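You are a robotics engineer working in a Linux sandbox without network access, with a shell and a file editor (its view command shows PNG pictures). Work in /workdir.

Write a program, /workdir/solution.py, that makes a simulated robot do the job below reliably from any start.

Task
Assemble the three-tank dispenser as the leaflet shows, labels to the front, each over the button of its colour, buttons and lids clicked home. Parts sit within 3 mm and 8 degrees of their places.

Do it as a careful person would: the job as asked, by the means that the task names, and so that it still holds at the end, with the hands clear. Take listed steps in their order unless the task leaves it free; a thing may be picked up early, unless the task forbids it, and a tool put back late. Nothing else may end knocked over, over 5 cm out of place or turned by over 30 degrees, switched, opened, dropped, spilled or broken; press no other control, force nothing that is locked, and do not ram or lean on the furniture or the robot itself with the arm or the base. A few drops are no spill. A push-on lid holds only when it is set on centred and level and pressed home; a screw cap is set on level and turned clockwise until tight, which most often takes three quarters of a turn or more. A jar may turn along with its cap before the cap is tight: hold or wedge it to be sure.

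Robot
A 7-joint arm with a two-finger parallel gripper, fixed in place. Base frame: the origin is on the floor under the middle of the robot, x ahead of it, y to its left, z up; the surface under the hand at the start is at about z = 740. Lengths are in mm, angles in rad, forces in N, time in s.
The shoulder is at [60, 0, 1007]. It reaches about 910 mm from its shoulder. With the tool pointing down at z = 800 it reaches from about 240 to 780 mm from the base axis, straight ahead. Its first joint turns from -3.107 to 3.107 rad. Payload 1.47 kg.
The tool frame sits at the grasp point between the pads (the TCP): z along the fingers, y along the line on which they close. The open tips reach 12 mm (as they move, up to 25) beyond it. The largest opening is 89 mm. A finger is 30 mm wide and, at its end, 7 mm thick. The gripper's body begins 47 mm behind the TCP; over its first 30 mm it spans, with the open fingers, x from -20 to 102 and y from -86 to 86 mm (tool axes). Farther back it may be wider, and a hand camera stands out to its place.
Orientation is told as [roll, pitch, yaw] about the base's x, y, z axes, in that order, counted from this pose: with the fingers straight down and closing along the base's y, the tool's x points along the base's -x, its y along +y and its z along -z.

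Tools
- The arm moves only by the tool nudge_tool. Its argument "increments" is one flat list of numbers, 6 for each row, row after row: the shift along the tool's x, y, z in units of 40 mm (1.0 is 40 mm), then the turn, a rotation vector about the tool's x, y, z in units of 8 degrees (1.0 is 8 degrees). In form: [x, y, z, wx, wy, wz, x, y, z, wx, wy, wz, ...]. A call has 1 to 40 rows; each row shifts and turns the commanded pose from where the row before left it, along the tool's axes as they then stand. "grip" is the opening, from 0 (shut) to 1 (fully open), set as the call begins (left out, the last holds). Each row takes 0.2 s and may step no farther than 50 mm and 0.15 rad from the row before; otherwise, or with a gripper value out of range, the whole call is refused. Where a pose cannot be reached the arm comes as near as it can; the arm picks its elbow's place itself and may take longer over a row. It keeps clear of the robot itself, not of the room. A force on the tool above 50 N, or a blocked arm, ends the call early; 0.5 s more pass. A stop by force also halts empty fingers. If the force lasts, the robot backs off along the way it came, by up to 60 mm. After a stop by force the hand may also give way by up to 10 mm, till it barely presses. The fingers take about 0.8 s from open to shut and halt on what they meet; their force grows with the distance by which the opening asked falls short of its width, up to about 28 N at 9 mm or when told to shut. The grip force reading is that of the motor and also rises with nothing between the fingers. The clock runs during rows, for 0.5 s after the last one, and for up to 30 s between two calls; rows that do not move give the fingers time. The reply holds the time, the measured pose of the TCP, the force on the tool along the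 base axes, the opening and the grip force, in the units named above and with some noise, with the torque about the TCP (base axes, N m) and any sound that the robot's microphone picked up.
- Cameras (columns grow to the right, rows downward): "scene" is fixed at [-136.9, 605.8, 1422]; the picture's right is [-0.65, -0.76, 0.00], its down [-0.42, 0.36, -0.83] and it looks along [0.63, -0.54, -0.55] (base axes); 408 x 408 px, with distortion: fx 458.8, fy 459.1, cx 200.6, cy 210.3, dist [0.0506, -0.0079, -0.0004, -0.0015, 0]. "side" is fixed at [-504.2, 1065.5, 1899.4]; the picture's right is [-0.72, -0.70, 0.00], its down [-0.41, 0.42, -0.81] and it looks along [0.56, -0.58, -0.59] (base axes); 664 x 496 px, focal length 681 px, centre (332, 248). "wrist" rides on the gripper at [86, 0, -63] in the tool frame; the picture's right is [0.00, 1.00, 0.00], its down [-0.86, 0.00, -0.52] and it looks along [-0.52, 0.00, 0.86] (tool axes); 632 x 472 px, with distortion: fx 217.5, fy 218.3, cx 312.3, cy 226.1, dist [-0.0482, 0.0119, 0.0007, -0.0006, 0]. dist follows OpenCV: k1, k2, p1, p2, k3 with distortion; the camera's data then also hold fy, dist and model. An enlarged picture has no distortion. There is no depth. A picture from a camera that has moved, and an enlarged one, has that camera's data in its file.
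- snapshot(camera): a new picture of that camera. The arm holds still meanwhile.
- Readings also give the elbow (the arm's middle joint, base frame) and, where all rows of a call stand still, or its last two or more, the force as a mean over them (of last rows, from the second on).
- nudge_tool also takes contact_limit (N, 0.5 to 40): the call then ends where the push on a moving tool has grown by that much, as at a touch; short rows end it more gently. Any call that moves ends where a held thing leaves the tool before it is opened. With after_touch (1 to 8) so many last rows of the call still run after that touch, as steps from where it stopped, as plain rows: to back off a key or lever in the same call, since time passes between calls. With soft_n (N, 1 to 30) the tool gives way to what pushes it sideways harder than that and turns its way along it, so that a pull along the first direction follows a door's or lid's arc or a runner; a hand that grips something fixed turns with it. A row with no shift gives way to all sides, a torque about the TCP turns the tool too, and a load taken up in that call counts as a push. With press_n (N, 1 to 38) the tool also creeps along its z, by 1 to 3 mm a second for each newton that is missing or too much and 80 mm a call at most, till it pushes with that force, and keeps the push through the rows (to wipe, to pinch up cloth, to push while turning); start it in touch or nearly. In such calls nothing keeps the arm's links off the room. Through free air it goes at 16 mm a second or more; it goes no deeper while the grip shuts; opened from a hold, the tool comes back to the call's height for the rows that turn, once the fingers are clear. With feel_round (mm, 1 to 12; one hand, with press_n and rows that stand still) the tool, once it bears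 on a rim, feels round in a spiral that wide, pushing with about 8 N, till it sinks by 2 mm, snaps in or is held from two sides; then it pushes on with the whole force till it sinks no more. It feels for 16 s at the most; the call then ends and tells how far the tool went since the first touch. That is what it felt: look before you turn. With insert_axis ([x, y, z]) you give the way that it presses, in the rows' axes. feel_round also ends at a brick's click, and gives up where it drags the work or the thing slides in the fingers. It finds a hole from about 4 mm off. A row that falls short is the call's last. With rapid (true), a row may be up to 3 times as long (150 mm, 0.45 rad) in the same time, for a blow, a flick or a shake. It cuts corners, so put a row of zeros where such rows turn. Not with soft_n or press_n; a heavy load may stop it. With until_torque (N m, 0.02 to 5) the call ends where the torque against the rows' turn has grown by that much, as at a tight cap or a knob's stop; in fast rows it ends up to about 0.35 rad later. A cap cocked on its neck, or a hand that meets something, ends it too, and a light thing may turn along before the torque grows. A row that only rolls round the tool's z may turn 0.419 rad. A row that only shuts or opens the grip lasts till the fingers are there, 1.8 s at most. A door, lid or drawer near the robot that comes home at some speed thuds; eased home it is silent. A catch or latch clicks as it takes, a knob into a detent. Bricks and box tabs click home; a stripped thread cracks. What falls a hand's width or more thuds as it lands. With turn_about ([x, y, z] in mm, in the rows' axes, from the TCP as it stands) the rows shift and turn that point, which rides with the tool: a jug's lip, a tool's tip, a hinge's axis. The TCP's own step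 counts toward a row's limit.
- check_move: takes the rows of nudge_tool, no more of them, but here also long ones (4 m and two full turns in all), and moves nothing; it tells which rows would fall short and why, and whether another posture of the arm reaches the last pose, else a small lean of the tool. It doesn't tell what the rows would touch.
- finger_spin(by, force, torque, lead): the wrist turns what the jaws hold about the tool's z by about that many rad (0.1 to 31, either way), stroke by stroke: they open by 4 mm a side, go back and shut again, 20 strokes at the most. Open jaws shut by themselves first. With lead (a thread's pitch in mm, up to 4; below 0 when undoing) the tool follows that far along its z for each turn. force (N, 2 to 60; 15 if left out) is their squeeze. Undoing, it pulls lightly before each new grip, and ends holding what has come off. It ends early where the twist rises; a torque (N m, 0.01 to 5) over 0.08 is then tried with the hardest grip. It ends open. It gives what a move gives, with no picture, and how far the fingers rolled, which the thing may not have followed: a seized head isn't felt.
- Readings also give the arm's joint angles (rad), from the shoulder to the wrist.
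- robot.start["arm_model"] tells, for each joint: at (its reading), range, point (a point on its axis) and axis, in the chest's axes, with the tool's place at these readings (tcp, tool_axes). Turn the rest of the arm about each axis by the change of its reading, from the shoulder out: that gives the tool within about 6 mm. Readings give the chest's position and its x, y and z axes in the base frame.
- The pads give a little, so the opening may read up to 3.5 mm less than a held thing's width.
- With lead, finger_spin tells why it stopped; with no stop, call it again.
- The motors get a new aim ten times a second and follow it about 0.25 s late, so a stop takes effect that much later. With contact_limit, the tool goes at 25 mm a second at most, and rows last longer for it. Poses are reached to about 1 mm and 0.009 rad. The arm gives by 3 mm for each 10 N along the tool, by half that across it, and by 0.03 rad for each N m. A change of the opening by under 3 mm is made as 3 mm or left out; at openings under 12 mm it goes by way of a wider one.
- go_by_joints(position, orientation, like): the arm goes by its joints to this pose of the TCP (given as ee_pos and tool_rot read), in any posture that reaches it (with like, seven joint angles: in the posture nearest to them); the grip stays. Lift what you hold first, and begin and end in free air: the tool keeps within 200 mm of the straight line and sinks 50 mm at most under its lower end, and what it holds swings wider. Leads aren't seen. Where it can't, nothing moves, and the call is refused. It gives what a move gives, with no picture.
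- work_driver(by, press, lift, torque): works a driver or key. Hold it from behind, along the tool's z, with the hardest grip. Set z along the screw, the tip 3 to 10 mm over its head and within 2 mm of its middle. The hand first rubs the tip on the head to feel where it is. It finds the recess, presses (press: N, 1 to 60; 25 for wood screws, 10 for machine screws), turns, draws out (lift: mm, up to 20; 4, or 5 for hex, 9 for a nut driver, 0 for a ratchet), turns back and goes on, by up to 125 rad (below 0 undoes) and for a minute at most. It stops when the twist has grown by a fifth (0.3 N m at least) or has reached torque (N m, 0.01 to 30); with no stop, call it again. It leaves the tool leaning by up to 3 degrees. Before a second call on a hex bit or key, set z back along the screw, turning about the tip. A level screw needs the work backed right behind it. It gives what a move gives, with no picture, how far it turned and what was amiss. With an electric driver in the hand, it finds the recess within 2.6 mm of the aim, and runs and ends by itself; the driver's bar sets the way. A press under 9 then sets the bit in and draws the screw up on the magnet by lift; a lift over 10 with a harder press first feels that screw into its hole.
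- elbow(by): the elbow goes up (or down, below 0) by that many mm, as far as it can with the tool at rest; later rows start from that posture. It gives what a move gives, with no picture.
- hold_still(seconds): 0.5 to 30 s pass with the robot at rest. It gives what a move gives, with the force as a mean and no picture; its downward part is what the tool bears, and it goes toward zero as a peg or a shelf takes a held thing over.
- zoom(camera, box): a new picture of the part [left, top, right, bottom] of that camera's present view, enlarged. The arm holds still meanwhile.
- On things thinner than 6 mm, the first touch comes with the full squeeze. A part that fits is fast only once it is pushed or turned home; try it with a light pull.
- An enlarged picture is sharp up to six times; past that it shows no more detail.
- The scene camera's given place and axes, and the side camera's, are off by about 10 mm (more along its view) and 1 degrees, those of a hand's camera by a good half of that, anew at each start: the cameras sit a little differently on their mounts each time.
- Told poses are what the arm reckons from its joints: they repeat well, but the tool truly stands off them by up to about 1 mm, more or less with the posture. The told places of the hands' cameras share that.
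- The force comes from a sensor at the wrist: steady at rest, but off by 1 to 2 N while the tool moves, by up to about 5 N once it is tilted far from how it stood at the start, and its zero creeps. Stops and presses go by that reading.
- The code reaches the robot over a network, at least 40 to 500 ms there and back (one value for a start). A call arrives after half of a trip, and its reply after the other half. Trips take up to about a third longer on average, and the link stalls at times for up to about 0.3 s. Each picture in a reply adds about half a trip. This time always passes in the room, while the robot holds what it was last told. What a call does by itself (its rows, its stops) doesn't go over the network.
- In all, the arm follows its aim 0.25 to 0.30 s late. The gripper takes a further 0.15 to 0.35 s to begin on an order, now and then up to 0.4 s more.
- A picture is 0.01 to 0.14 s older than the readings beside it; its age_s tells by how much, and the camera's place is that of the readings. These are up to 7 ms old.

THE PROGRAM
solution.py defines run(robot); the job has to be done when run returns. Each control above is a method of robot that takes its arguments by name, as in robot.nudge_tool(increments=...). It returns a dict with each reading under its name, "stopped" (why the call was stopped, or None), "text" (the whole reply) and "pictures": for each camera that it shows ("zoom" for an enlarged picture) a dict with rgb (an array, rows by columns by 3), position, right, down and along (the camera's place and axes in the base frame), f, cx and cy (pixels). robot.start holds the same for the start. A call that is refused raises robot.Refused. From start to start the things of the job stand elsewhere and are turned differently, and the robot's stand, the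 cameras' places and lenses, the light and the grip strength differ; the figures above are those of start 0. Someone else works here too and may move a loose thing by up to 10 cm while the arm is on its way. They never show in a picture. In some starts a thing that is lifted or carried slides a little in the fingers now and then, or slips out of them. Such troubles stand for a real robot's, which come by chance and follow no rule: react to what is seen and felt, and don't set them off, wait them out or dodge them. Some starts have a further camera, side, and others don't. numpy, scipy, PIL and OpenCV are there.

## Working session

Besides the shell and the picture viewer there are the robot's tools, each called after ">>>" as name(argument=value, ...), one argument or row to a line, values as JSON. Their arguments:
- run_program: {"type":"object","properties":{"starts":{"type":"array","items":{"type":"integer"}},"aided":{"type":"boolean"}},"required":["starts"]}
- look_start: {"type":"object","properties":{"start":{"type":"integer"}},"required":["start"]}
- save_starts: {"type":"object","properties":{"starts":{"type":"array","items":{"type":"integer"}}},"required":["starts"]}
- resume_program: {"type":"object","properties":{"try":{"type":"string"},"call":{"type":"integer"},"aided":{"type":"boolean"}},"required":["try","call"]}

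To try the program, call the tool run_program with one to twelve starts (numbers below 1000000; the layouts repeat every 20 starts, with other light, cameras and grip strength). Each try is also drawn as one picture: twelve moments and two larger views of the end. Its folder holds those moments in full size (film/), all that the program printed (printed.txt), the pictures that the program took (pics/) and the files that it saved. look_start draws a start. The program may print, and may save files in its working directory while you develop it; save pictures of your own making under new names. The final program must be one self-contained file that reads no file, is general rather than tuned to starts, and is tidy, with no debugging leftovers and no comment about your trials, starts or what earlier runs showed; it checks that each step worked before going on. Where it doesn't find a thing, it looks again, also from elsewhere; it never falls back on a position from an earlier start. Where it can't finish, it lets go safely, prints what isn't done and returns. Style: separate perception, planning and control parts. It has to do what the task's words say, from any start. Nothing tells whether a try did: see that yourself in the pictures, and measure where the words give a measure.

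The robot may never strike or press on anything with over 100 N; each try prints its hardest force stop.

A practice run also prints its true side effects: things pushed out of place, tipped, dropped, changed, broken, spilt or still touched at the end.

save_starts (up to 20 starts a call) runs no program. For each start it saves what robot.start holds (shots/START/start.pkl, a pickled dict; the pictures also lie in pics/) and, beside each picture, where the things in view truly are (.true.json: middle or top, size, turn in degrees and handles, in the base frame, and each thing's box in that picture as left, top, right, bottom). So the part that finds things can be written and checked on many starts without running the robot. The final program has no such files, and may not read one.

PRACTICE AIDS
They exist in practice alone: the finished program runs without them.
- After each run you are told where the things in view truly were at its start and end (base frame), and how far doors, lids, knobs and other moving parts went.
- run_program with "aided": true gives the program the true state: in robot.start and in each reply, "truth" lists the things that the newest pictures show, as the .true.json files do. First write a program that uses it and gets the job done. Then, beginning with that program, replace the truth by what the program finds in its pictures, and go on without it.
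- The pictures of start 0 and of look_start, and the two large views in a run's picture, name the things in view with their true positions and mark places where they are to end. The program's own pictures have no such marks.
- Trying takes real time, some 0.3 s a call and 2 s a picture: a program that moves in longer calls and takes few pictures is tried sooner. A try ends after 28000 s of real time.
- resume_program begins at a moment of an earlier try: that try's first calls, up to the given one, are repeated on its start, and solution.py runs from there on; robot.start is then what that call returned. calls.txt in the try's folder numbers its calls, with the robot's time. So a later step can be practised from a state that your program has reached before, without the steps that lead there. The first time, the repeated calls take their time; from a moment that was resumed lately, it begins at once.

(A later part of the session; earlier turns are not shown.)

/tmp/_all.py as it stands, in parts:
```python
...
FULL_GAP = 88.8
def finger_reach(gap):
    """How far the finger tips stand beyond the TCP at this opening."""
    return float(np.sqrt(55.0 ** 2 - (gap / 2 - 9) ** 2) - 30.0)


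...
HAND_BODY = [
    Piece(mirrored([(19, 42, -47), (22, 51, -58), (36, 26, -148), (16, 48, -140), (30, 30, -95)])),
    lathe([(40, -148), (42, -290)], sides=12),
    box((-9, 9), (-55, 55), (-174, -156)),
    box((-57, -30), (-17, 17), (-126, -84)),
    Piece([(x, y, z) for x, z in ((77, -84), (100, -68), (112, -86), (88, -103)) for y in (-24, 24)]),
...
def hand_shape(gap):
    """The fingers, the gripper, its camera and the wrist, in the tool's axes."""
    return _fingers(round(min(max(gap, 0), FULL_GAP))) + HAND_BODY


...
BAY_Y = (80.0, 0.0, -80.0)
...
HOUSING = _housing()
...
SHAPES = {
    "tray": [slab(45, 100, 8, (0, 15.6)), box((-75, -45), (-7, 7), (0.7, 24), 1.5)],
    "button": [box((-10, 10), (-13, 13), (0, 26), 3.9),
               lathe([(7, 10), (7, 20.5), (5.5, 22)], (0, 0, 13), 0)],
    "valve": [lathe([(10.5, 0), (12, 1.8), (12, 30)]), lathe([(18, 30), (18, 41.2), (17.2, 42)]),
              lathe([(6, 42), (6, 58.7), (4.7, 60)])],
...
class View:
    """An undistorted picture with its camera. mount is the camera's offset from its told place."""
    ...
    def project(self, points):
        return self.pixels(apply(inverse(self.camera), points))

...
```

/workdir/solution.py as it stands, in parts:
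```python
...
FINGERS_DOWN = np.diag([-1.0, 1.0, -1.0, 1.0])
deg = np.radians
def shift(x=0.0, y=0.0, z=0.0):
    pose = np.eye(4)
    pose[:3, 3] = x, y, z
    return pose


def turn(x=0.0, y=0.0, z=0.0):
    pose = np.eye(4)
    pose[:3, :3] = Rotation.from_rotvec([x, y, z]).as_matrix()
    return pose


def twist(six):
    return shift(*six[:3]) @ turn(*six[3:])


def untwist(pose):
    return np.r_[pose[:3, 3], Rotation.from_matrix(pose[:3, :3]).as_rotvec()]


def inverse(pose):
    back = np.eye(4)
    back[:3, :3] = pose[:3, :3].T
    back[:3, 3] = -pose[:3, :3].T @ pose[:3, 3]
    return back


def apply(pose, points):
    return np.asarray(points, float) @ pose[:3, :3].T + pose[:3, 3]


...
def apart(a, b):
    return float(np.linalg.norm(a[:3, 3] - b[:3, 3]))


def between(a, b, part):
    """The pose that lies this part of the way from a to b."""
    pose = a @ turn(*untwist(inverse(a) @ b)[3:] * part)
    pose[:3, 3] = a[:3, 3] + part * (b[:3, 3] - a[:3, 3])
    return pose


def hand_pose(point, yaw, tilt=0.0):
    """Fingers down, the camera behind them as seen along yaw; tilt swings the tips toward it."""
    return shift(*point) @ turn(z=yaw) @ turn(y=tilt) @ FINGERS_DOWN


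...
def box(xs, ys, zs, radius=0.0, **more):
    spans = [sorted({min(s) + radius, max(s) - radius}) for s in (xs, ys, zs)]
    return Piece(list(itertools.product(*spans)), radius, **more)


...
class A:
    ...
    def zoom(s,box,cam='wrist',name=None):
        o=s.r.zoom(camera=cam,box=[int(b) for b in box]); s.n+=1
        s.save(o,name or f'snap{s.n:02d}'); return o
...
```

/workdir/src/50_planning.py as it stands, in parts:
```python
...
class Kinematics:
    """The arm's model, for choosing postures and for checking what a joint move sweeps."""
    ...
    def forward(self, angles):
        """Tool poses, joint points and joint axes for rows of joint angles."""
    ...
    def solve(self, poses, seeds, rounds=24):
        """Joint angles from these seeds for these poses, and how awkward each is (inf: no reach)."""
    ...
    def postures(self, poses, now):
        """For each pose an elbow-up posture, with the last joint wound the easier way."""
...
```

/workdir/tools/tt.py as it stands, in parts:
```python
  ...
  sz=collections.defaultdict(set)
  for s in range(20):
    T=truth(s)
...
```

```bash
cd /workdir; cat >> src/50_planning.py <<'EOF'


@functools.lru_cache(maxsize=None)
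def skin(piece, spacing=7.0):
    """Points spread over a solid piece's surface."""
    points = [piece.points]
    for corners in piece.points[ConvexHull(piece.points).simplices]:
        count = int(np.linalg.norm(corners - np.roll(corners, 1, 0), axis=1).max() / spacing) + 1
        parts = [(i, j, count - i - j) for i in range(count + 1) for j in range(count + 1 - i)]
        points.append(np.array(parts) @ corners / count)
    points = np.concatenate(points)
    points = points[np.unique((points / spacing * 1.5).round(), axis=0, return_index=True)[1]]
    return points + piece.radius * np.sign(points - piece.points.mean(0))


def shape_points(shape):
    return np.concatenate([skin(piece) for piece in shape if piece.solid])


def hand_points(gap, held=None):
    """Points on the hand and on what it holds (a shape and its pose), in the tool's axes."""
    points = [skin(piece, 12.0 if piece in HAND_BODY else 6.0) for piece in hand_shape(gap)]
    return np.concatenate(points + ([apply(held[1], shape_points(held[0]))] if held else []))


class Obstacles:
    """Placed shapes, ready for distance checks."""

    def __init__(self, placed):
        self.pieces = []
        for shape, pose in placed:
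            for piece in shape:
                if piece.solid:
                    corners = apply(pose, piece.points)
                    self.pieces.append((piece.planes @ inverse(pose), corners.min(0) - piece.radius,
                                        corners.max(0) + piece.radius))

    def clearance(self, points, least=30.0):
        """The least distance of the points from the shapes, up to a limit."""
        low, high = points.min(0), points.max(0)
        for planes, near, far in self.pieces:
            if least > 0 and (near - least < high).all() and (far + least > low).all():
                close = points[((points > near - least) & (points < far + least)).all(1)]
                if len(close):
                    least = min(least, (close @ planes[:, :3].T + planes[:, 3]).max(1).min())
        return least

    def along(self, poses, points, least=30.0, step=20.0):
        """The same for points that are carried along straight lines through the poses."""
        least = self.clearance(apply(poses[-1], points), least)
        for a, b in zip(poses, poses[1:]):
            for part in np.linspace(0, 1, int(apart(a, b) / step) + 1, endpoint=False):
                least = self.clearance(apply(between(a, b, part), points), least)
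        return least


def plan_route(kinematics, obstacles, start, goal, points, floor):
    """Postures that lead from start to goal in joint moves, clear of the room; None if none do."""
    def clearance(a, b):
        steps = np.linspace(a, b, int(np.abs(b - a).max() / 0.05) + 2)
        tools, joints, _ = kinematics.forward(steps)
        line = np.linspace(tools[0, :3, 3], tools[-1, :3, 3], 30)
        if (np.linalg.norm(tools[:, None, :3, 3] - line, axis=2).min(1).max() > 180
                or tools[:, 2, 3].min() < line[:, 2].min() - 40):
            return -1.0
        links = np.concatenate([np.linspace(joints[:, k], joints[:, n], 8) for k, n in ((3, 4), (4, 6))])
        least = obstacles.clearance(links.reshape(-1, 3), 100.0) - 70
        for tool in tools:
            least = obstacles.clearance(apply(tool, points), least)
        return least

    def refuges(posture):
        pose = kinematics.forward(posture[None])[0][0]
        out = pose[:3, 3] - kinematics.shoulder
        poses = []
        for height, reach in ((250, 600), (340, 520), (400, 420)):
            pull = out * (min(reach / np.hypot(*out[:2]), 1) - 1)
            poses.append(shift(*pull[:2], max(floor + height - pose[2, 3], 20)) @ pose)
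        angles, cost = kinematics.solve(poses, [posture] * len(poses))
        return list(angles[np.isfinite(cost)])

    firsts, lasts = refuges(start), refuges(goal)
    nodes = [start, goal, *firsts, *lasts, *refuges((start + goal) / 2)]
    leg = functools.lru_cache(maxsize=None)(lambda i, j: clearance(nodes[i], nodes[j]))
    routes = [(0, *stops, 1) for count in range(4)
              for stops in itertools.permutations(range(2, len(nodes)), count)]
    routes.sort(key=lambda r: sum(1.5 + np.abs(nodes[i] - nodes[j]).max() for i, j in zip(r, r[1:])))
    for margin in (25.0, 12.0):
        ends = {k: min(margin, leg(k, k) - 3) for k in (0, 1)}
        for route in routes:
            if all(leg(i, j) >= max(min(ends.get(i, margin), ends.get(j, margin)), 1)
                   for i, j in zip(route, route[1:])):
                return [nodes[i] for i in route[1:]]
    return None
EOF
cat > src/60_control.py <<'EOF'
# ======================================================================================
# Control
# ======================================================================================

class Trouble(Exception):
    """A step did not go as planned."""


class Arm:
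    """Moves the hand, and keeps track of the pose that it was last told to take."""

    def __init__(self, robot):
        self.robot = robot
        self._read(robot.start)
        self.aim = self.pose.copy()

    def _read(self, reply):
        self.reply, self.gap = reply, reply["finger_gap"]
        self.angles = np.array(reply["joint angles"])
        self.force = np.array(reply.get("mean force", reply["force"]))
        self.pose = shift(*reply["ee_pos"])
        self.pose[:3, :3] = Rotation.from_euler("xyz", reply["tool_rot"]).as_matrix()
        self.pose = self.pose @ FINGERS_DOWN
        return reply

    def _nudge(self, poses, **options):
        steps = [untwist(inverse(a) @ b) for a, b in zip([self.aim, *poses], poses)]
        rows = np.array(steps) / np.repeat([40.0, deg(8)], 3)
        reply = self._read(self.robot.nudge_tool(increments=rows.ravel().tolist(), **options))
        self.aim = self.pose.copy() if reply["stopped"] else poses[-1].copy()
        return reply

    def move(self, target, step=30.0, rest=0, **options):
        """Goes along a straight line. Tells why it was stopped, if it was."""
        angle = np.linalg.norm(untwist(inverse(self.aim) @ target)[3:])
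        count = int(max(apart(self.aim, target) / step, angle / 0.1)) + 1
        poses = [between(self.aim, target, (k + 1) / count) for k in range(count)] + [target] * rest
        for first in range(0, len(poses), 40):
            stopped = self._nudge(poses[first:first + 40], **options)["stopped"]
            if stopped:
                return stopped
        return None

    def settle(self, target, within=0.5, tries=4):
        """Corrects the aim until the measured pose is at the target."""
        for _ in range(tries):
            error = untwist(inverse(self.pose) @ target)
            if np.linalg.norm(error[:3]) < within and np.linalg.norm(error[3:]) < 0.012:
                break
            self.move(self.aim @ twist(0.8 * error))

    def grip(self, gap):
        self._nudge([self.aim], grip=float(np.clip(gap / FULL_GAP, 0, 1)))

    def rest(self, rows=3):
        self._nudge([self.aim] * rows)

    def swing(self, pose, posture):
        """Goes to a pose by the joints. Tells why it was stopped, if it was."""
        angles = Rotation.from_matrix((pose @ FINGERS_DOWN)[:3, :3]).as_euler("xyz")
        reply = self._read(self.robot.go_by_joints(
            position=pose[:3, 3].tolist(), orientation=angles.tolist(), like=posture.tolist()))
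        self.aim = self.pose.copy() if reply["stopped"] else pose.copy()
        return reply["stopped"]
EOF
cat > tools/devlog.py <<'EOF'


# ---- development only ----
import pickle as _pickle, time as _time
np.set_printoptions(precision=2, suppress=True, linewidth=200)
_LOG = open("log.txt", "w")
def LOG(*a):
    print(*a, file=_LOG, flush=True)
_PLAIN = ('stopped','text','t','ee_pos','tool_rot','force','moment','finger_gap','grip_force','joint angles','elbow',"joints allow a turn about the tool's z of",'chest position','chest axes','truth','pictures','mean force')
class Spy:
    def __init__(s, robot):
        s.r = robot; s.start = robot.start; s.Refused = robot.Refused; s.n = 0; s.truth = {}; s.note(robot.start)
    def note(s, o):
        if 'truth' in o: s.seen = o['truth']
    def __getattr__(s, name):
        def call(**k):
            s.n += 1
            show = {a: (np.round(np.reshape(b, (-1, 6)).sum(0) * [40, 40, 40, 8, 8, 8], 1).tolist() + [len(b) // 6] if a == 'increments' else np.round(b, 2).tolist() if not isinstance(b, str) else b) for a, b in k.items()}
            try:
                o = getattr(s.r, name)(**k)
            except s.r.Refused as e:
                LOG(f'#{s.n} REFUSED', name, show, e); s.n -= 1; raise
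            s.note(o)
            if name in ('snapshot', 'zoom'):
                LOG(f'#{s.n}', name, show.get('box', ''))
                p = list(o['pictures'].values())[0]
                _pickle.dump({'pictures': {'p': {**p, 'rgb': cv2.imencode('.png', p['rgb'])[1]}}, 'truth': o.get('truth'), 'gap': getattr(s, 'gap', 88.8)}, open(f'p{s.n:04d}.pkl', 'wb'))
            elif 'ee_pos' in o:
                s.gap = o['finger_gap']
                LOG(f'#{s.n}', name[:5], *[f'{a[:5]}={b}' for a, b in show.items()], '->', o['t'], o['ee_pos'], np.round(np.degrees(o['tool_rot']), 1).tolist(), 'F', o.get('mean force', o['force']), 'M', o['moment'], 'gap', o['finger_gap'], o['grip_force'],
                    *(['J', np.round(o['joint angles'], 2).tolist()]), o['stopped'] or '', *[f'{a}:{o[a]}' for a in o if a not in _PLAIN])
            return o
        return call
EOF
cat > tools/x1.py <<'EOF'
GR={"tray":(14,3,-62,13,16),"button":(26,3,-7,13,14),"valve":(12,43,0,51,16),"ring":(32,1,0,4,14),"tank":(50,65,0,77,14),"lid":(17,13,0,19,16)}
SEAT={"tray":(-18.5,4),"button":(-46,71),"valve":(0,68),"ring":(0,110),"tank":(0,118),"lid":(0,200)}
def grasp(kind,yaw=0,tilt=0):
    w,tips,x,z,_=GR[kind]; h=hand_pose((x,0,z),yaw,tilt)
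    return h@shift(z=(z-tips-15*abs(np.sin(tilt)))/np.cos(tilt)-finger_reach(w))
def run(robot):
    robot=Spy(robot); arm=Arm(robot); K=Kinematics(robot.start)
    H=shift(550.7,-55.5,740.3)@turn(z=deg(-0.1))
    mount=twist([1.5,4.1,5.6,deg(.1),deg(.2),deg(-.35)])
    walls=[([box((760,900),(-900,900),(0,2000)),box((590,760),(-700,-260),(740,1040)),box((250,760),(-900,900),(700,740))],np.eye(4)),(HOUSING,H)]
    def travel(pose,held=None):
        q,c=K.postures([pose],arm.angles); t0=_time.time()
        r=plan_route(K,Obstacles(walls),arm.angles,q[0],hand_points(arm.gap,held),740); LOG('route',len(r),c,round(_time.time()-t0,2))
        for a in r[:-1]: arm.swing(K.forward(a[None])[0][0],a)
        arm.swing(pose,r[-1])
    def look(P,rad):
        c=View(robot.snapshot(camera='wrist')['pictures']['wrist'],mount); u=c.project(np.array([P]))[0]; r=rad*c.f/apply(inverse(c.camera),P)[2]
        r=max(r,40); robot.zoom(camera='wrist',box=[int(v) for v in (max(0,u[0]-r*1.34),max(0,u[1]-r),min(632,u[0]+r*1.34),min(472,u[1]+r))])
        LOG('   truth',[(t['name'],t['centre'],t['yaw'],t['tilt']) for t in robot.seen if np.linalg.norm(np.array(t['centre'])-P)<60])
    def part(kind,x,y,yaw,bay,gy=0,pre=None,push=20,tilt=0):
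        LOG('=====',kind)
        P=shift(x,y,740.3)@turn(z=deg(yaw))
        if kind=='tray': P=P@shift(15)
        if kind=='button': P=P@shift(-6)
        g=grasp(kind,deg(gy),deg(tilt)); held=(SHAPES[kind],inverse(g)); G=P@g; w=GR[kind][0]
        travel(shift(z=130)@G); arm.grip(w+GR[kind][4]); arm.move(shift(z=50)@G); arm.settle(shift(z=50)@G); look(P[:3,3]+(0,0,GR[kind][3]),50)
        arm.move(shift(z=-50)@arm.aim,step=10,contact_limit=6); arm.grip(0); arm.rest()
        arm.move(shift(z=130)@arm.aim); arm.rest()
        S=H@shift(SEAT[kind][0],BAY_Y[bay],SEAT[kind][1]); 
        if pre is None:
            S=shift(420,-20+60*bay+160,740.3); pre=(0,0,20)
        travel(shift(*pre)@shift(z=70)@S@g,held); arm.move(shift(*pre)@S@g); arm.settle(shift(*pre)@S@g); arm.rest()
        look((shift(*pre)@S)[:3,3],110 if kind=='tray' else 70 if kind=='tank' else 45)
        d=-np.array(pre,float); d=d*(np.abs(d)==np.abs(d).max()); u=d/np.linalg.norm(d)
        arm.move(shift(*(d+3*u))@arm.aim,step=2,contact_limit=4); arm.rest()
        for k in range(14):
            if -arm.force@u>push: break
            arm.move(shift(*u*1.5)@arm.aim,rest=2)
        look(S[:3,3]+(0,0,10),110 if kind=='tray' else 70 if kind=='tank' else 45)
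        for k in range(6):
            if -arm.force@u<2: break
            arm.move(shift(*u*-1.5*max(1,(-arm.force@u)/8))@arm.aim,rest=2)
        arm.grip(w+10); arm.rest(); arm.move(shift(z=40)@arm.aim); look(S[:3,3]+(0,0,10),110 if kind=='tray' else 70 if kind=='tank' else 45)
        arm.move(shift(z=60)@arm.aim); walls.append((SHAPES[kind],S))
    part('valve',444,-61,0,1,pre=(0,0,42))
    part('valve',359,-106,0,2,pre=(0,0,42))
    part('tray',389,252,0,1,pre=(-60,0,1),push=8)
    part('button',387,-326,21,0,pre=(-22,0,0),push=36)
    part('ring',609,182,0,1,pre=(0,0,26),push=12)
    part('tank',624,259,-20,1,pre=(0,0,22),push=20)
    part('lid',385,-176,-46,1,pre=(0,0,18),push=36)
EOF
cat > tools/build.sh <<'EOF'
#!/bin/bash
# build.sh [extra files appended]
cd /workdir; cat src/[0-9]*.py "$@" > solution.py
EOF
chmod +x tools/build.sh; tools/build.sh tools/devlog.py tools/x1.py; python3 -c "import ast;ast.parse(open('/workdir/solution.py').read())"
```

```text
(no output)
```

>>> run_program(
  starts=[0],
  aided=true,
)

```text
start 0: the program crashed; ended at 147 s after 98 calls; force stops 0; side effects: triple tray is still touched; picture: runs/011_start0/film.png
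truly, at the start (base frame, mm): drip tray middle [389.0, 252.0, 752.0], turned -90.0 degrees; valve middle [565.0, -281.0, 770.0], turned -42.0 degrees; seal ring middle [609.0, 182.0, 744.0], turned -131.0 degrees; green label tank middle [624.0, 259.0, 785.0], turned -110.0 degrees; valve middle [444.0, -61.0, 770.0], turned -110.0 degrees; seal ring middle [650.0, 98.0, 744.0], turned -12.0 degrees; yellow label tank middle [508.0, 134.0, 785.0], turned -65.0 degrees; valve middle [359.0, -106.0, 770.0], turned 175.0 degrees; seal ring middle [433.0, 106.0, 744.0], turned 165.0 degrees; pink label tank middle [541.0, 374.0, 785.0], turned -121.0 degrees; green push button middle [387.0, -326.0, 753.0], turned -69.0 degrees; tank lid middle [385.0, -176.0, 752.0], turned -136.0 degrees; yellow push button middle [443.0, -314.0, 753.0], turned -86.0 degrees; tank lid middle [492.0, -243.0, 752.0], turned -107.0 degrees; pink push button middle [422.0, -248.0, 753.0], turned -103.0 degrees; tank lid middle [439.0, -430.0, 752.0], turned 105.0 degrees
truly, at the end (base frame, mm): drip tray middle [388.0, 252.0, 882.0], turned -90.0 degrees; valve middle [565.0, -281.0, 770.0], turned -42.0 degrees; seal ring middle [609.0, 182.0, 744.0], turned -131.0 degrees; green label tank middle [624.0, 259.0, 785.0], turned -110.0 degrees; valve middle [422.0, 12.0, 770.0], turned -109.0 degrees; seal ring middle [650.0, 98.0, 744.0], turned -12.0 degrees; yellow label tank middle [508.0, 134.0, 785.0], turned -65.0 degrees; valve middle [550.0, -135.0, 838.0], turned 175.0 degrees; seal ring middle [433.0, 106.0, 744.0], turned 165.0 degrees; pink label tank middle [541.0, 374.0, 785.0], turned -121.0 degrees; green push button middle [387.0, -326.0, 753.0], turned -69.0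 degrees; tank lid middle [385.0, -176.0, 752.0], turned -136.0 degrees; yellow push button middle [443.0, -314.0, 753.0], turned -86.0 degrees; tank lid middle [492.0, -243.0, 752.0], turned -107.0 degrees; pink push button middle [422.0, -248.0, 753.0], turned -103.0 degrees; tank lid middle [439.0, -430.0, 752.0], turned 105.0 degrees
Traceback (most recent call last):
  File "solution.py", line 754, in run
    part('tray',389,252,0,1,pre=(-60,0,1),push=8)
    ~~~~^^^^^^^^^^^^^^^^^^^^^^^^^^^^^^^^^^^^^^^^^
  File "solution.py", line 739, in part
    travel(shift(*pre)@shift(z=70)@S@g,held); arm.move(shift(*pre)@S@g); arm.settle(shift(*pre)@S@g); arm.rest()
    ~~~~~~^^^^^^^^^^^^^^^^^^^^^^^^^^^^^^^^^^
  File "solution.py", line 720, in travel
    r=plan_route(K,Obstacles(walls),arm.angles,q[0],hand_points(arm.gap,held),740); LOG('route',len(r),c,round(_time.time()-t0,2))
                                                                                                ~~~^^^
TypeError: object of type 'NoneType' has no len()
```

```bash
cd /workdir; cut -c1-330 runs/011_start0/log.txt | sed 's/incre=//; s/, / /g' | head -64
```

```text
===== valve
route 1 [0.39] 0.06
#1 go_by posit=[444.0 -61.0 938.22] orien=[0.0 0.0 0.0] like=[-1.17 -0.41 0.94 2.36 0.38 1.07 2.67] -> 6.7 [443.7 -60.8 937.7] [-0.1 0.1 0.0] F [-0.1 0.0 -0.1] M [-0.01 -0.01 0.0] gap 88.8 0.0 J [-1.15 -0.4 0.92 2.36 0.36 1.06 2.69] 
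#2 nudge [0.0 0.0 0.0 0.0 0.0 0.0 1] grip=0.32 -> 8.7 [443.9 -60.7 938.0] [-0.1 0.0 0.1] F [0.0 0.1 -0.07] M [0.0 0.0 0.0] gap 28.5 0.1 J [-1.15 -0.4 0.92 2.36 0.36 1.06 2.69] 
#3 nudge [0.0 0.0 80.0 0.0 0.0 0.0 3] -> 10.1 [443.7 -60.6 857.7] [-0.1 0.2 0.1] F [0.0 0.1 -0.5] M [-0.02 0.0 0.0] gap 28.5 0.1 J [-1.24 -0.21 1.09 2.49 0.26 0.77 2.79] 
#4 nudge [-0.2 -0.3 -0.4 -0.1 -0.2 0.1 1] -> 11.2 [444.7 -61.5 859.1] [-0.1 0.0 0.1] F [0.0 0.2 -0.3] M [-0.03 -0.01 0.01] gap 28.5 0.0 J [-1.24 -0.21 1.08 2.48 0.26 0.77 2.79] 
#5 nudge [0.6 0.4 0.7 -0.1 0.0 0.1 1] -> 12.2 [443.6 -60.9 857.9] [0.3 -0.3 0.0] F [0.0 0.0 -0.5] M [0.0 0.0 0.0] gap 28.5 0.0 J [-1.23 -0.21 1.08 2.49 0.28 0.77 2.77] 
#6 nudge [-0.3 -0.1 -0.3 0.2 0.2 0.0 1] -> 13.2 [443.9 -60.8 858.1] [-0.1 0.0 0.1] F [0.0 0.1 -0.4] M [-0.01 0.0 0.0] gap 28.5 0.0 J [-1.24 -0.21 1.08 2.49 0.26 0.77 2.78] 
#7 snapshot 
#8 zoom [212 157 405 301]
   truth [('valve' [444.0 -61.0 770.0] -110.0 0)]
#9 nudge [-0.0 0.0 50.0 0.0 0.0 0.0 6] conta=6 -> 17.0 [444.4 -60.5 808.1] [0.0 0.1 0.1] F [-0.1 0.1 -0.2] M [-0.02 -0.03 0.0] gap 28.5 0.0 J [-1.32 0.07 1.15 2.53 -0.11 0.59 3.07] 
#10 nudge [0.0 0.0 0.0 0.0 0.0 0.0 1] grip=0.0 -> 18.4 [444.3 -60.6 808.2] [-0.1 0.0 0.1] F [-0.16 0.11 -0.11] M [-0.02 -0.05 0.01] gap 0.0 19.7 J [-1.32 0.06 1.15 2.53 -0.11 0.59 3.07] 
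#11 nudge [0.0 0.0 0.0 0.0 0.0 0.0 3] -> 19.8 [444.3 -60.6 808.2] [-0.1 0.0 0.0] F [-0.14 0.09 -0.11] M [-0.02 -0.04 0.01] gap 0.0 19.9 J [-1.32 0.06 1.15 2.53 -0.11 0.59 3.07] 
#12 nudge [0.1 -0.1 -130.0 0.0 0.0 0.0 5] -> 21.7 [443.7 -60.6 938.4] [-0.1 -0.1 0.1] F [-0.1 0.2 -0.2] M [-0.02 -0.02 0.0] gap 0.0 19.9 J [-1.15 -0.41 0.92 2.36 0.37 1.06 2.68] 
#13 nudge [0.0 0.0 0.0 0.0 0.0 0.0 3] -> 23.1 [443.5 -60.9 938.3] [-0.1 0.1 0.1] F [-0.22 0.13 -0.1] M [-0.02 -0.03 0.0] gap 0.0 20.5 J [-1.15 -0.4 0.92 2.36 0.36 1.06 2.68] 
route 1 [0.37] 0.04
#14 go_by posit=[550.7 -55.5 988.22] orien=[0.0 0.0 -0.0] like=[-1.94 -0.51 1.59 1.87 0.53 1.3 2.64] -> 25.1 [551.0 -55.5 988.4] [-0.1 0.1 -0.1] F [-0.1 0.1 -0.2] M [-0.01 -0.02 0.01] gap 0.0 20.2 J [-1.94 -0.53 1.58 1.87 0.55 1.31 2.63] 
#15 nudge [0.0 0.0 70.0 0.0 0.0 0.0 3] -> 26.5 [550.7 -56.2 918.4] [-0.1 0.1 -0.1] F [-0.1 0.2 -0.3] M [-0.04 -0.01 0.0] gap 0.0 19.8 J [-2.0 -0.59 1.7 1.99 0.64 1.15 2.57] 
#16 nudge [0.0 0.6 0.1 -0.1 -0.1 -0.0 1] -> 27.6 [550.5 -54.6 918.2] [-0.1 0.0 -0.1] F [-0.1 0.2 -0.1] M [-0.03 -0.02 0.0] gap 0.0 19.7 J [-2.0 -0.59 1.7 1.99 0.64 1.15 2.57] 
#17 nudge [-0.2 -0.7 -0.0 -0.1 -0.0 -0.0 1] -> 28.8 [550.8 -56.2 918.3] [-0.2 0.0 -0.1] F [0.0 0.2 0.1] M [-0.03 0.0 0.0] gap 0.0 20.0 J [-2.0 -0.59 1.7 1.99 0.64 1.15 2.57] 
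#18 nudge [0.1 0.6 0.1 -0.1 -0.0 -0.0 1] -> 29.8 [551.2 -55.0 918.3] [0.2 -0.3 -0.1] F [0.1 0.2 -0.2] M [-0.02 0.01 0.01] gap 0.0 19.8 J [-2.0 -0.58 1.7 2.0 0.65 1.15 2.57] 
#19 nudge [0.4 -0.4 0.1 0.2 0.2 -0.0 1] -> 30.9 [550.0 -55.1 918.5] [0.2 0.4 -0.1] F [0.1 0.4 0.1] M [-0.06 0.01 0.0] gap 0.0 20.0 J [-2.01 -0.59 1.7 1.99 0.64 1.16 2.57] 
#20 nudge [0.0 0.0 0.0 0.0 0.0 0.0 3] -> 32.3 [550.3 -55.3 917.4] [0.2 0.4 -0.1] F [0.15 0.35 -0.08] M [-0.03 0.01 0.0] gap 0.0 20.1 J [-2.01 -0.59 1.7 1.99 0.64 1.16 2.57] 
#21 snapshot 
#22 zoom [221 165 394 294]
   truth []
#23 nudge [-0.1 -0.1 45.0 0.0 0.0 0.0 23] conta=4 -> 38.6 [550.4 -55.3 871.6] [0.2 0.4 -0.1] F [-0.3 0.0 -0.1] M [0.0 -0.05 0.01] gap 0.0 20.5 J [-2.08 -0.64 1.8 2.04 0.73 1.07 2.52] 
#24 nudge [0.0 0.0 0.0 0.0 0.0 0.0 3] -> 40.1 [550.4 -55.2 871.7] [0.2 0.4 -0.1] F [-0.22 -0.02 -0.05] M [0.0 -0.04 0.01] gap 0.0 20.1 J [-2.07 -0.64 1.8 2.04 0.73 1.07 2.52] 
#25 nudge [-0.0 -0.0 1.5 0.0 0.0 0.0 3] -> 41.5 [550.1 -55.4 870.7] [0.2 0.4 -0.1] F [-0.04 0.09 -0.09] M [-0.01 -0.01 0.01] gap 0.0 20.1 J [-2.08 -0.64 1.81 2.04 0.73 1.07 2.52] 
#26 nudge [-0.0 -0.0 1.5 0.0 0.0 0.0 3] -> 42.9 [550.4 -55.1 868.9] [0.2 0.4 -0.1] F [0.11 0.07 -0.24] M [-0.01 0.01 0.01] gap 0.0 20.1 J [-2.08 -0.63 1.82 2.04 0.72 1.06 2.53] 
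#27 nudge [-0.0 -0.0 1.5 0.0 0.0 0.0 3] -> 44.4 [550.2 -55.3 867.8] [0.2 0.4 -0.1] F [0.03 0.04 -0.18] M [-0.02 0.02 0.0] gap 0.0 20.8 J [-2.09 -0.63 1.82 2.04 0.72 1.06 2.53] 
#28 nudge [-0.0 -0.0 1.5 0.0 0.0 0.0 3] -> 45.9 [550.2 -55.3 865.7] [0.2 0.4 -0.1] F [-0.01 -0.12 -0.26] M [0.02 -0.02 0.01] gap 0.0 19.9 J [-2.09 -0.63 1.83 2.05 0.72 1.05 2.52] 
#29 nudge [-0.0 -0.0 1.5 0.0 0.0 0.0 3] -> 47.3 [549.9 -55.2 864.8] [0.2 0.4 -0.1] F [-0.16 0.07 -0.12] M [0.0 -0.04 0.01] gap 0.0 20.6 J [-2.09 -0.64 1.83 2.05 0.72 1.05 2.52] 
#30 nudge [-0.0 -0.0 1.5 0.0 0.0 0.0 3] -> 48.7 [550.2 -55.3 862.8] [0.2 0.4 -0.1] F [-0.21 0.21 -0.03] M [-0.03 -0.05 0.01] gap 0.0 20.4 J [-2.09 -0.64 1.84 2.05 0.73 1.04 2.52] 
#31 nudge [-0.0 -0.0 1.5 0.0 0.0 0.0 3] -> 50.2 [550.5 -55.2 862.7] [0.2 0.3 -0.1] F [-0.5 0.59 2.1] M [-0.03 -0.08 0.02] gap 0.0 20.1 J [-2.09 -0.64 1.84 2.05 0.73 1.04 2.52] 
#32 nudge [-0.0 -0.0 1.5 0.0 0.0 0.0 3] -> 51.6 [550.4 -55.2 862.6] [0.3 0.1 -0.1] F [-2.82 1.47 7.14] M [-0.01 -0.08 0.03] gap 0.0 20.9 J [-2.09 -0.64 1.83 2.05 0.73 1.04 2.52] 
#33 nudge [-0.0 -0.0 1.5 0.0 0.0 0.0 3] -> 53.1 [550.3 -55.3 862.6] [0.3 0.0 -0.1] F [-4.01 2.03 9.7] M [-0.02 -0.08 0.03] gap 0.0 19.8 J [-2.09 -0.64 1.83 2.05 0.74 1.04 2.52] 
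#34 nudge [-0.0 -0.0 1.5 0.0 0.0 0.0 3] -> 54.5 [550.3 -55.3 862.6] [0.3 0.0 -0.1] F [-4.9 2.38 11.89] M [0.01 -0.07 0.02] gap 0.0 20.6 J [-2.09 -0.64 1.83 2.05 0.74 1.04 2.52] 
#35 nudge [-0.0 -0.0 1.5 0.0 0.0 0.0 3] -> 56.0 [550.3 -55.3 862.6] [0.3 0.0 -0.1] F [-6.88 3.1 16.27] M [0.0 -0.02 0.01] gap 0.0 19.6 J [-2.09 -0.64 1.84 2.05 0.74 1.04 2.52] 
#36 nudge [-0.0 -0.0 1.5 0.0 0.0 0.0 3] -> 57.4 [550.3 -55.3 862.6] [0.3 0.0 -0.1] F [-7.87 3.49 18.5] M [0.02 0.01 0.03] gap 0.0 20.4 J [-2.09 -0.64 1.84 2.05 0.74 1.04 2.52] 
#37 nudge [-0.0 -0.0 1.5 0.0 0.0 0.0 3] -> 58.8 [550.3 -55.3 862.5] [0.4 0.0 -0.1] F [-9.83 4.25 22.88] M [-0.01 0.06 0.03] gap 0.0 19.8 J [-2.09 -0.64 1.84 2.05 0.74 1.04 2.52] 
#38 snapshot 
#39 zoom [208 175 407 323]
   truth []
#40 nudge [0.0 0.0 -4.3 0.0 0.0 0.0 3] -> 61.2 [550.4 -55.3 862.6] [0.3 0.0 -0.1] F [-5.92 2.77 14.12] M [0.01 -0.05 0.02] gap 0.0 19.8 J [-2.09 -0.64 1.83 2.05 0.74 1.04 2.52] 
#41 nudge [0.0 0.0 -2.6 0.0 0.0 0.0 3] -> 62.6 [550.4 -55.3 862.6] [0.3 0.1 -0.1] F [-2.84 1.65 7.72] M [0.0 -0.09 0.01] gap 0.0 19.8 J [-2.09 -0.64 1.83 2.05 0.74 1.04 2.52] 
#42 nudge [0.0 0.0 -1.5 0.0 0.0 0.0 3] -> 64.1 [550.4 -55.3 862.6] [0.3 0.1 -0.1] F [-1.54 1.21 5.25] M [-0.01 -0.07 0.02] gap 0.0 19.9 J [-2.09 -0.64 1.83 2.05 0.74 1.04 2.52] 
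#43 nudge [0.0 0.0 -1.5 0.0 0.0 0.0 3] -> 65.5 [550.3 -55.3 862.7] [0.2 0.2 -0.1] F [-0.05 0.38 0.87] M [-0.03 -0.03 0.01] gap 0.0 20.0 J [-2.09 -0.64 1.83 2.05 0.74 1.04 2.52] 
#44 nudge [0.0 0.0 0.0 0.0 0.0 0.0 1] grip=0.25 -> 67.0 [550.5 -55.1 863.5] [0.2 0.1 -0.1] F [0.09 1.17 1.49] M [-0.05 -0.06 0.03] gap 21.5 0.0 J [-2.09 -0.64 1.83 2.05 0.73 1.04 2.52] 
#45 nudge [0.0 0.0 0.0 0.0 0.0 0.0 3] -> 68.4 [550.4 -55.1 863.5] [0.2 0.1 -0.1] F [1.06 1.36 2.38] M [-0.07 -0.07 0.03] gap 21.5 0.2 J [-2.09 -0.64 1.83 2.05 0.73 1.04 2.52] 
#46 nudge [0.1 0.1 -40.0 0.0 0.0 0.0 2] -> 69.6 [550.1 -55.6 902.6] [0.2 0.2 -0.1] F [-0.1 -0.1 -0.1] M [0.01 -0.02 0.0] gap 22.0 0.1 J [-2.03 -0.6 1.73 2.01 0.67 1.13 2.55] 
#47 snapshot 
#48 zoom [229 159 387 277]
   truth []
#49 nudge [0.1 0.1 -60.0 0.0 0.0 0.0 3] -> 71.9 [550.6 -55.1 962.2] [0.2 0.2 -0.1] F [-0.1 0.2 -0.2] M [-0.02 -0.03 0.0] gap 22.0 0.0 J [-1.96 -0.55 1.62 1.92 0.58 1.25 2.61] 
===== valve
route 1 [0.19] 0.06
#50 go_by posit=[359.0 -106.0 938.22] orien=[0.0 0.0 0.0] like=[-0.7 -0.53 0.33 2.59 0.19 1.06 2.64] -> 74.5 [358.9 -105.4 938.2] [-0.2 0.1 -0.1] F [0.0 -0.1 -0.2] M [0.04 0.0 0.0] gap 22.0 0.1 J [-0.7 -0.53 0.34 2.59 0.19 1.06 2.64] 
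#51 nudge [0.0 0.0 0.0 0.0 0.0 0.0 1] grip=0.32 -> 75.7 [359.2 -106.2 938.0] [-0.2 0.1 -0.1] F [0.07 -0.12 -0.18] M [0.03 0.01 0.0] gap 28.0 0.1 J [-0.71 -0.53 0.34 2.59 0.19 1.06 2.64] 
#52 nudge [0.0 0.0 80.0 0.0 0.0 0.0 3] -> 77.2 [359.3 -105.7 858.2] [-0.1 0.2 -0.1] F [-0.2 0.1 0.0] M [-0.02 -0.04 0.0] gap 28.0 0.1 J [-0.71 -0.37 0.39 2.73 0.2 0.78 2.66] 
#53 snapshot 
#54 zoom [212 157 405 301]
   truth [('valve' [359.0 -106.0 770.0] 175.0 0)]
```

```bash
cd /workdir; cat > tools/lg.py <<'EOF'
import sys,re
f=sys.argv[1]; a=int(sys.argv[2]) if len(sys.argv)>2 else 0; b=int(sys.argv[3]) if len(sys.argv)>3 else 10**9; keep=sys.argv[4] if len(sys.argv)>4 else ''
n=0
for l in open(f if f.endswith('txt') else f+'/log.txt'):
    m=re.match(r'#(\d+)',l)
    if m: n=int(m.group(1))
    if not a<=n<=b: continue
    if m and re.search(r'snapshot|zoom',l) and 'p' not in keep: continue
    l=l.strip().replace('incre=','').replace(', ',' ').replace('-0.0 ','0 ').replace('0.0 ','0 ').replace('nudge ','')
    if 'J' not in keep: l=re.sub(r' J \[[^\]]*\]','',l); l=re.sub(r' like=\[[^\]]*\]','',l)
    if 'M' not in keep: l=re.sub(r' M \[[^\]]*\]','',l)
    print(l[:420])
EOF
sed -i 's/\.replace(.-0\.0 .,.0 .)\.replace(.0\.0 .,.0 .)//; s/^    if .J. not in keep/    l=re.sub(r"(?<![\\d.])-?0\\.0(?!\\d)","0",l)\n&/' tools/lg.py; python3 tools/lg.py runs/011_start0 55 98
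```

```text
#55 [0 0 50.0 0 0 0 6] conta=6 -> 80.9 [358.9 -106.1 808.6] [-0.2 0.1 -0.1] F [0 0.3 -0.1] gap 28.0 0
#56 [0 0 0 0 0 0 1] grip=0 -> 82.5 [358.8 -106.0 808.5] [-0.2 0.1 -0.1] F [0.02 0.16 -0.08] gap 12.0 28.3
#57 [0 0 0 0 0 0 3] -> 84.0 [358.8 -106.0 808.5] [-0.2 0.1 -0.1] F [0.01 0.17 -0.07] gap 12.0 27.8
#58 [0 0 -130.0 0 0 0 5] -> 85.8 [358.7 -105.8 939.2] [-0.2 0.1 -0.1] F [0.2 0.1 -0.2] gap 12.0 27.5
#59 [0 0 0 0 0 0 3] -> 87.2 [358.7 -105.8 938.6] [-0.2 0.1 -0.1] F [0.05 0.09 -0.48] gap 12.0 27.6
route 2 [0.4] 0.1
#60 go_by posit=[550.58 -135.52 1008.21] orien=[0 0 0] -> 90.2 [550.4 -135.7 1008.5] [0 0 -0.3] F [-0.3 -0.1 -0.4] gap 12.0 28.3
#61 go_by posit=[550.56 -135.5 988.22] orien=[0 0 0] -> 91.3 [550.5 -135.8 988.1] [-0.1 0 0.1] F [0 -0.1 -0.1] gap 12.0 27.6
#62 [0 0 70.0 0 0 0 3] -> 92.7 [550.0 -136.1 918.1] [-0.1 0.1 0.1] F [-0.1 -0.1 -0.3] gap 12.0 27.9
#63 [-0.4 0.5 -0.1 -0.1 -0.1 0.2 1] -> 93.8 [550.6 -135.3 918.6] [0 0 -0.4] F [0 -0.1 -0.2] gap 12.0 27.5
#64 [0 0 0 0 0 0 3] -> 95.2 [550.6 -135.1 918.5] [0 0 -0.4] F [-0.05 -0.17 -0.24] gap 12.0 27.9
truth [('valve' [551.0 -135.0 880.0] 175.0 0)]
#67 [0.1 -0.1 45.0 0 0 0 23] conta=4 -> 101.6 [550.5 -135.0 876.3] [-0.1 0 -0.4] F [-0.2 -0.4 0.5] gap 12.0 27.9 stopped in row 23: the force on the tool changed by as much as was asked; the commanded pose now lies on the row's line as far along as the tool got stopped in row 23:the force on the tool changed by as much as was asked; the commanded pose now lies on the row's line as far along as the tool got
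#68 [0 0 0 0 0 0 3] -> 103.0 [550.5 -135.0 876.3] [-0.1 0 -0.4] F [-0.18 -0.33 0.24] gap 12.0 27.8
#69 [0 0 1.5 0 0 0 3] -> 104.5 [550.5 -135.0 876.3] [-0.1 0 -0.4] F [-0.91 0.12 2.62] gap 12.0 27.9
#70 [0 0 1.5 0 0 0 3] -> 105.9 [550.5 -135.0 876.3] [-0.1 0 -0.4] F [-2.89 0.98 7.07] gap 12.0 27.7
#71 [0 0 1.5 0 0 0 3] -> 107.4 [550.5 -135.1 876.3] [0 -0.1 -0.4] F [-3.92 1.4 9.19] gap 12.0 28.0
#72 [0 0 1.5 0 0 0 3] -> 108.8 [550.5 -135.1 876.3] [0 -0.1 -0.4] F [-5.8 2.25 13.38] gap 12.0 28.3
#73 [0 0 1.5 0 0 0 3] -> 110.3 [550.5 -135.1 876.3] [0 0 -0.4] F [-7.97 1.94 15.82] gap 12.0 28.0
#74 [0 0 1.5 0 0 0 3] -> 111.7 [550.5 -135.2 876.3] [0.1 0 -0.5] F [-9.69 2.8 19.93] gap 12.0 27.9
#75 [0 0 1.5 0 0 0 3] -> 113.1 [550.5 -135.2 876.3] [0.1 0 -0.5] F [-10.65 3.28 22.12] gap 12.0 27.7
truth [('valve' [550.0 -135.0 838.0] 175.0 0)]
#78 [0 0 -4.1 0 0 0 3] -> 115.5 [550.5 -135.2 876.3] [0 0 -0.5] F [-7.03 1.69 14.34] gap 12.0 27.5
#79 [0 0 -2.7 0 0 0 3] -> 116.9 [550.5 -135.2 876.3] [0 0 -0.5] F [-4.9 0.69 9.44] gap 12.0 27.7
#80 [0 0 -1.8 0 0 0 3] -> 118.4 [550.5 -135.2 876.3] [0 0 -0.5] F [-2.94 -0.14 5.23] gap 12.0 27.1
#81 [0 0 -1.5 0 0 0 3] -> 119.8 [550.6 -134.9 876.3] [-0.1 0.1 -0.5] F [-1.43 -1.14 1.52] gap 12.0 27.6
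#82 [0 0 0 0 0 0 1] grip=0.25 -> 121.3 [550.6 -135.0 876.3] [0.3 -0.2 -0.5] F [-0.55 -0.58 0.15] gap 21.5 0.1
#83 [0 0 0 0 0 0 3] -> 122.7 [550.6 -135.0 876.3] [0.2 -0.2 -0.5] F [-0.03 -0.05 0] gap 21.5 0.2
#84 [0 -0.1 -40.0 0 0 0 2] -> 123.9 [551.1 -135.1 916.0] [0.2 -0.2 -0.5] F [0.3 0.3 -0.2] gap 21.5 0
truth [('valve' [550.0 -135.0 838.0] 175.0 0)]
#87 [0 -0.1 -60.0 0 0 0 3] -> 126.3 [550.5 -134.9 976.1] [0.2 -0.2 -0.5] F [-0.1 -0.2 -0.3] gap 21.5 0
===== tray
route 2 [0.] 0.16
#88 go_by posit=[489.81 99.97 990.0] orien=[-0.08 -0.09 3.11] -> 130.2 [489.9 100.2 990.4] [-4.8 -4.8 178.4] F [0 0.1 -0.2] gap 21.5 0.1
#89 go_by posit=[342.0 252.0 898.26] orien=[0 0 0] -> 134.1 [342.3 252.2 898.4] [-0.1 0 0.1] F [0.2 0.3 -0.1] gap 21.5 0.1
#90 [0 0 0 0 0 0 1] grip=0.34 -> 135.6 [342.3 252.1 898.3] [-0.1 0 0] F [0.14 0.14 -0.13] gap 29.5 0.1
#91 [0 0 80.0 0 0 0 3] -> 137.0 [342.0 251.8 818.2] [-0.1 0.1 0] F [0.1 0.4 0.1] gap 29.5 0
truth [('drip tray' [389.0 252.0 752.0] -90.0 0)]
#94 [0 0 50.0 0 0 0 6] conta=6 -> 140.7 [342.2 252.1 768.3] [-0.1 0 0] F [0.2 0.2 -0.2] gap 29.5 0.2
#95 [0 0 0 0 0 0 1] grip=0 -> 142.2 [342.2 252.2 768.5] [0 0 0] F [0.08 0.14 -0.01] gap 14.0 27.6
#96 [0 0 0 0 0 0 3] -> 143.6 [342.2 252.2 768.5] [0 0 0] F [0 0.11 0.2] gap 14.0 27.9
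#97 [0 0 -130.0 0 0 0 5] -> 145.5 [341.6 251.8 898.8] [-0.1 0.1 0] F [0.1 0.1 -0.9] gap 14.0 27.7
#98 [0 0 0 0 0 0 3] -> 146.9 [341.8 252.0 898.6] [-0.1 0.1 0] F [0.1 0.2 -0.88] gap 14.0 27.7
```

```bash
cd /workdir; python3 - <<'EOF'
s=open('tools/x1.py').read()
s=s.replace("travel(shift(*pre)@shift(z=70)@S@g,held); arm.move","""travel(shift(*pre)@shift(-40*(kind=='tray'),0,70)@S@g,held)
        if kind=='tray': arm.move(shift(*pre)@shift(-40,0,15)@S@g)
        arm.move""")
a=s.index("    part('valve',444")
s=s[:a]+"""    part('valve',359,-106,0,2,pre=(0,0,42))
    part('valve',444,-61,0,1,pre=(0,0,42))
    part('tray',389,252,0,1,pre=(-70,0,1),push=8)
    part('button',387,-326,21,2,pre=(-22,0,0),push=36)
    part('ring',609,182,0,2,pre=(0,0,26),push=12)
    part('tank',624,259,-20,2,pre=(0,0,22),push=20)
    part('lid',385,-176,-46,2,pre=(0,0,18),push=36)
"""
s=s.replace("arm.move(shift(z=-50)@arm.aim,step=10,contact_limit=6); arm.grip(0)","arm.move(shift(z=-50)@arm.aim,step=10,contact_limit=6); look(P[:3,3],50); arm.grip(0)")
s=s.replace("range(14)","range(20)").replace("u*1.5)@arm.aim,rest=2)\n        look","u*2.0)@arm.aim,rest=2)\n        look")
open('tools/x1.py','w').write(s)
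EOF
sed -i "s/\*\[f'{a}:{o\[a\]}' for a in o if a not in _PLAIN\]/*[f'{a}:{o[a]}' for a in o if a not in _PLAIN and not a.startswith('stopped')]/; s/o\['stopped'\] or '',/(o['stopped'] or '')[:70],/" tools/devlog.py; tools/build.sh tools/devlog.py tools/x1.py
```

```text
(no output)
```

>>> run_program(
  starts=[0],
  aided=true,
)

```text
start 0: the program ran to its end; ended at 466 s after 320 calls; force stops 0; side effects: none; picture: runs/012_start0/film.png
truly, at the start (base frame, mm): drip tray middle [389.0, 252.0, 752.0], turned -90.0 degrees; valve middle [565.0, -281.0, 770.0], turned -42.0 degrees; seal ring middle [609.0, 182.0, 744.0], turned -131.0 degrees; green label tank middle [624.0, 259.0, 785.0], turned -110.0 degrees; valve middle [444.0, -61.0, 770.0], turned -110.0 degrees; seal ring middle [650.0, 98.0, 744.0], turned -12.0 degrees; yellow label tank middle [508.0, 134.0, 785.0], turned -65.0 degrees; valve middle [359.0, -106.0, 770.0], turned 175.0 degrees; seal ring middle [433.0, 106.0, 744.0], turned 165.0 degrees; pink label tank middle [541.0, 374.0, 785.0], turned -121.0 degrees; green push button middle [387.0, -326.0, 753.0], turned -69.0 degrees; tank lid middle [385.0, -176.0, 752.0], turned -136.0 degrees; yellow push button middle [443.0, -314.0, 753.0], turned -86.0 degrees; tank lid middle [492.0, -243.0, 752.0], turned -107.0 degrees; pink push button middle [422.0, -248.0, 753.0], turned -103.0 degrees; tank lid middle [439.0, -430.0, 752.0], turned 105.0 degrees
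truly, at the end (base frame, mm): drip tray middle [500.0, -55.0, 757.0], turned -90.0 degrees; valve middle [565.0, -281.0, 770.0], turned -42.0 degrees; seal ring middle [609.0, 182.0, 744.0], turned -131.0 degrees; green label tank middle [551.0, -135.0, 895.0], turned -90.0 degrees; valve middle [550.0, -56.0, 838.0], turned -110.0 degrees; seal ring middle [650.0, 98.0, 744.0], turned -12.0 degrees; yellow label tank middle [508.0, 134.0, 785.0], turned -65.0 degrees; valve middle [551.0, -135.0, 838.0], turned 169.0 degrees; seal ring middle [433.0, 106.0, 744.0], turned 165.0 degrees; pink label tank middle [541.0, 374.0, 785.0], turned -121.0 degrees; green push button middle [510.0, -135.0, 824.0], turned -90.0 degrees; tank lid middle [551.0, -135.0, 946.0], turned -90.0 degrees; yellow push button middle [443.0, -314.0, 753.0], turned -86.0 degrees; tank lid middle [492.0, -243.0, 752.0], turned -107.0 degrees; pink push button middle [422.0, -248.0, 753.0], turned -103.0 degrees; tank lid middle [439.0, -430.0, 752.0], turned 105.0 degrees
```

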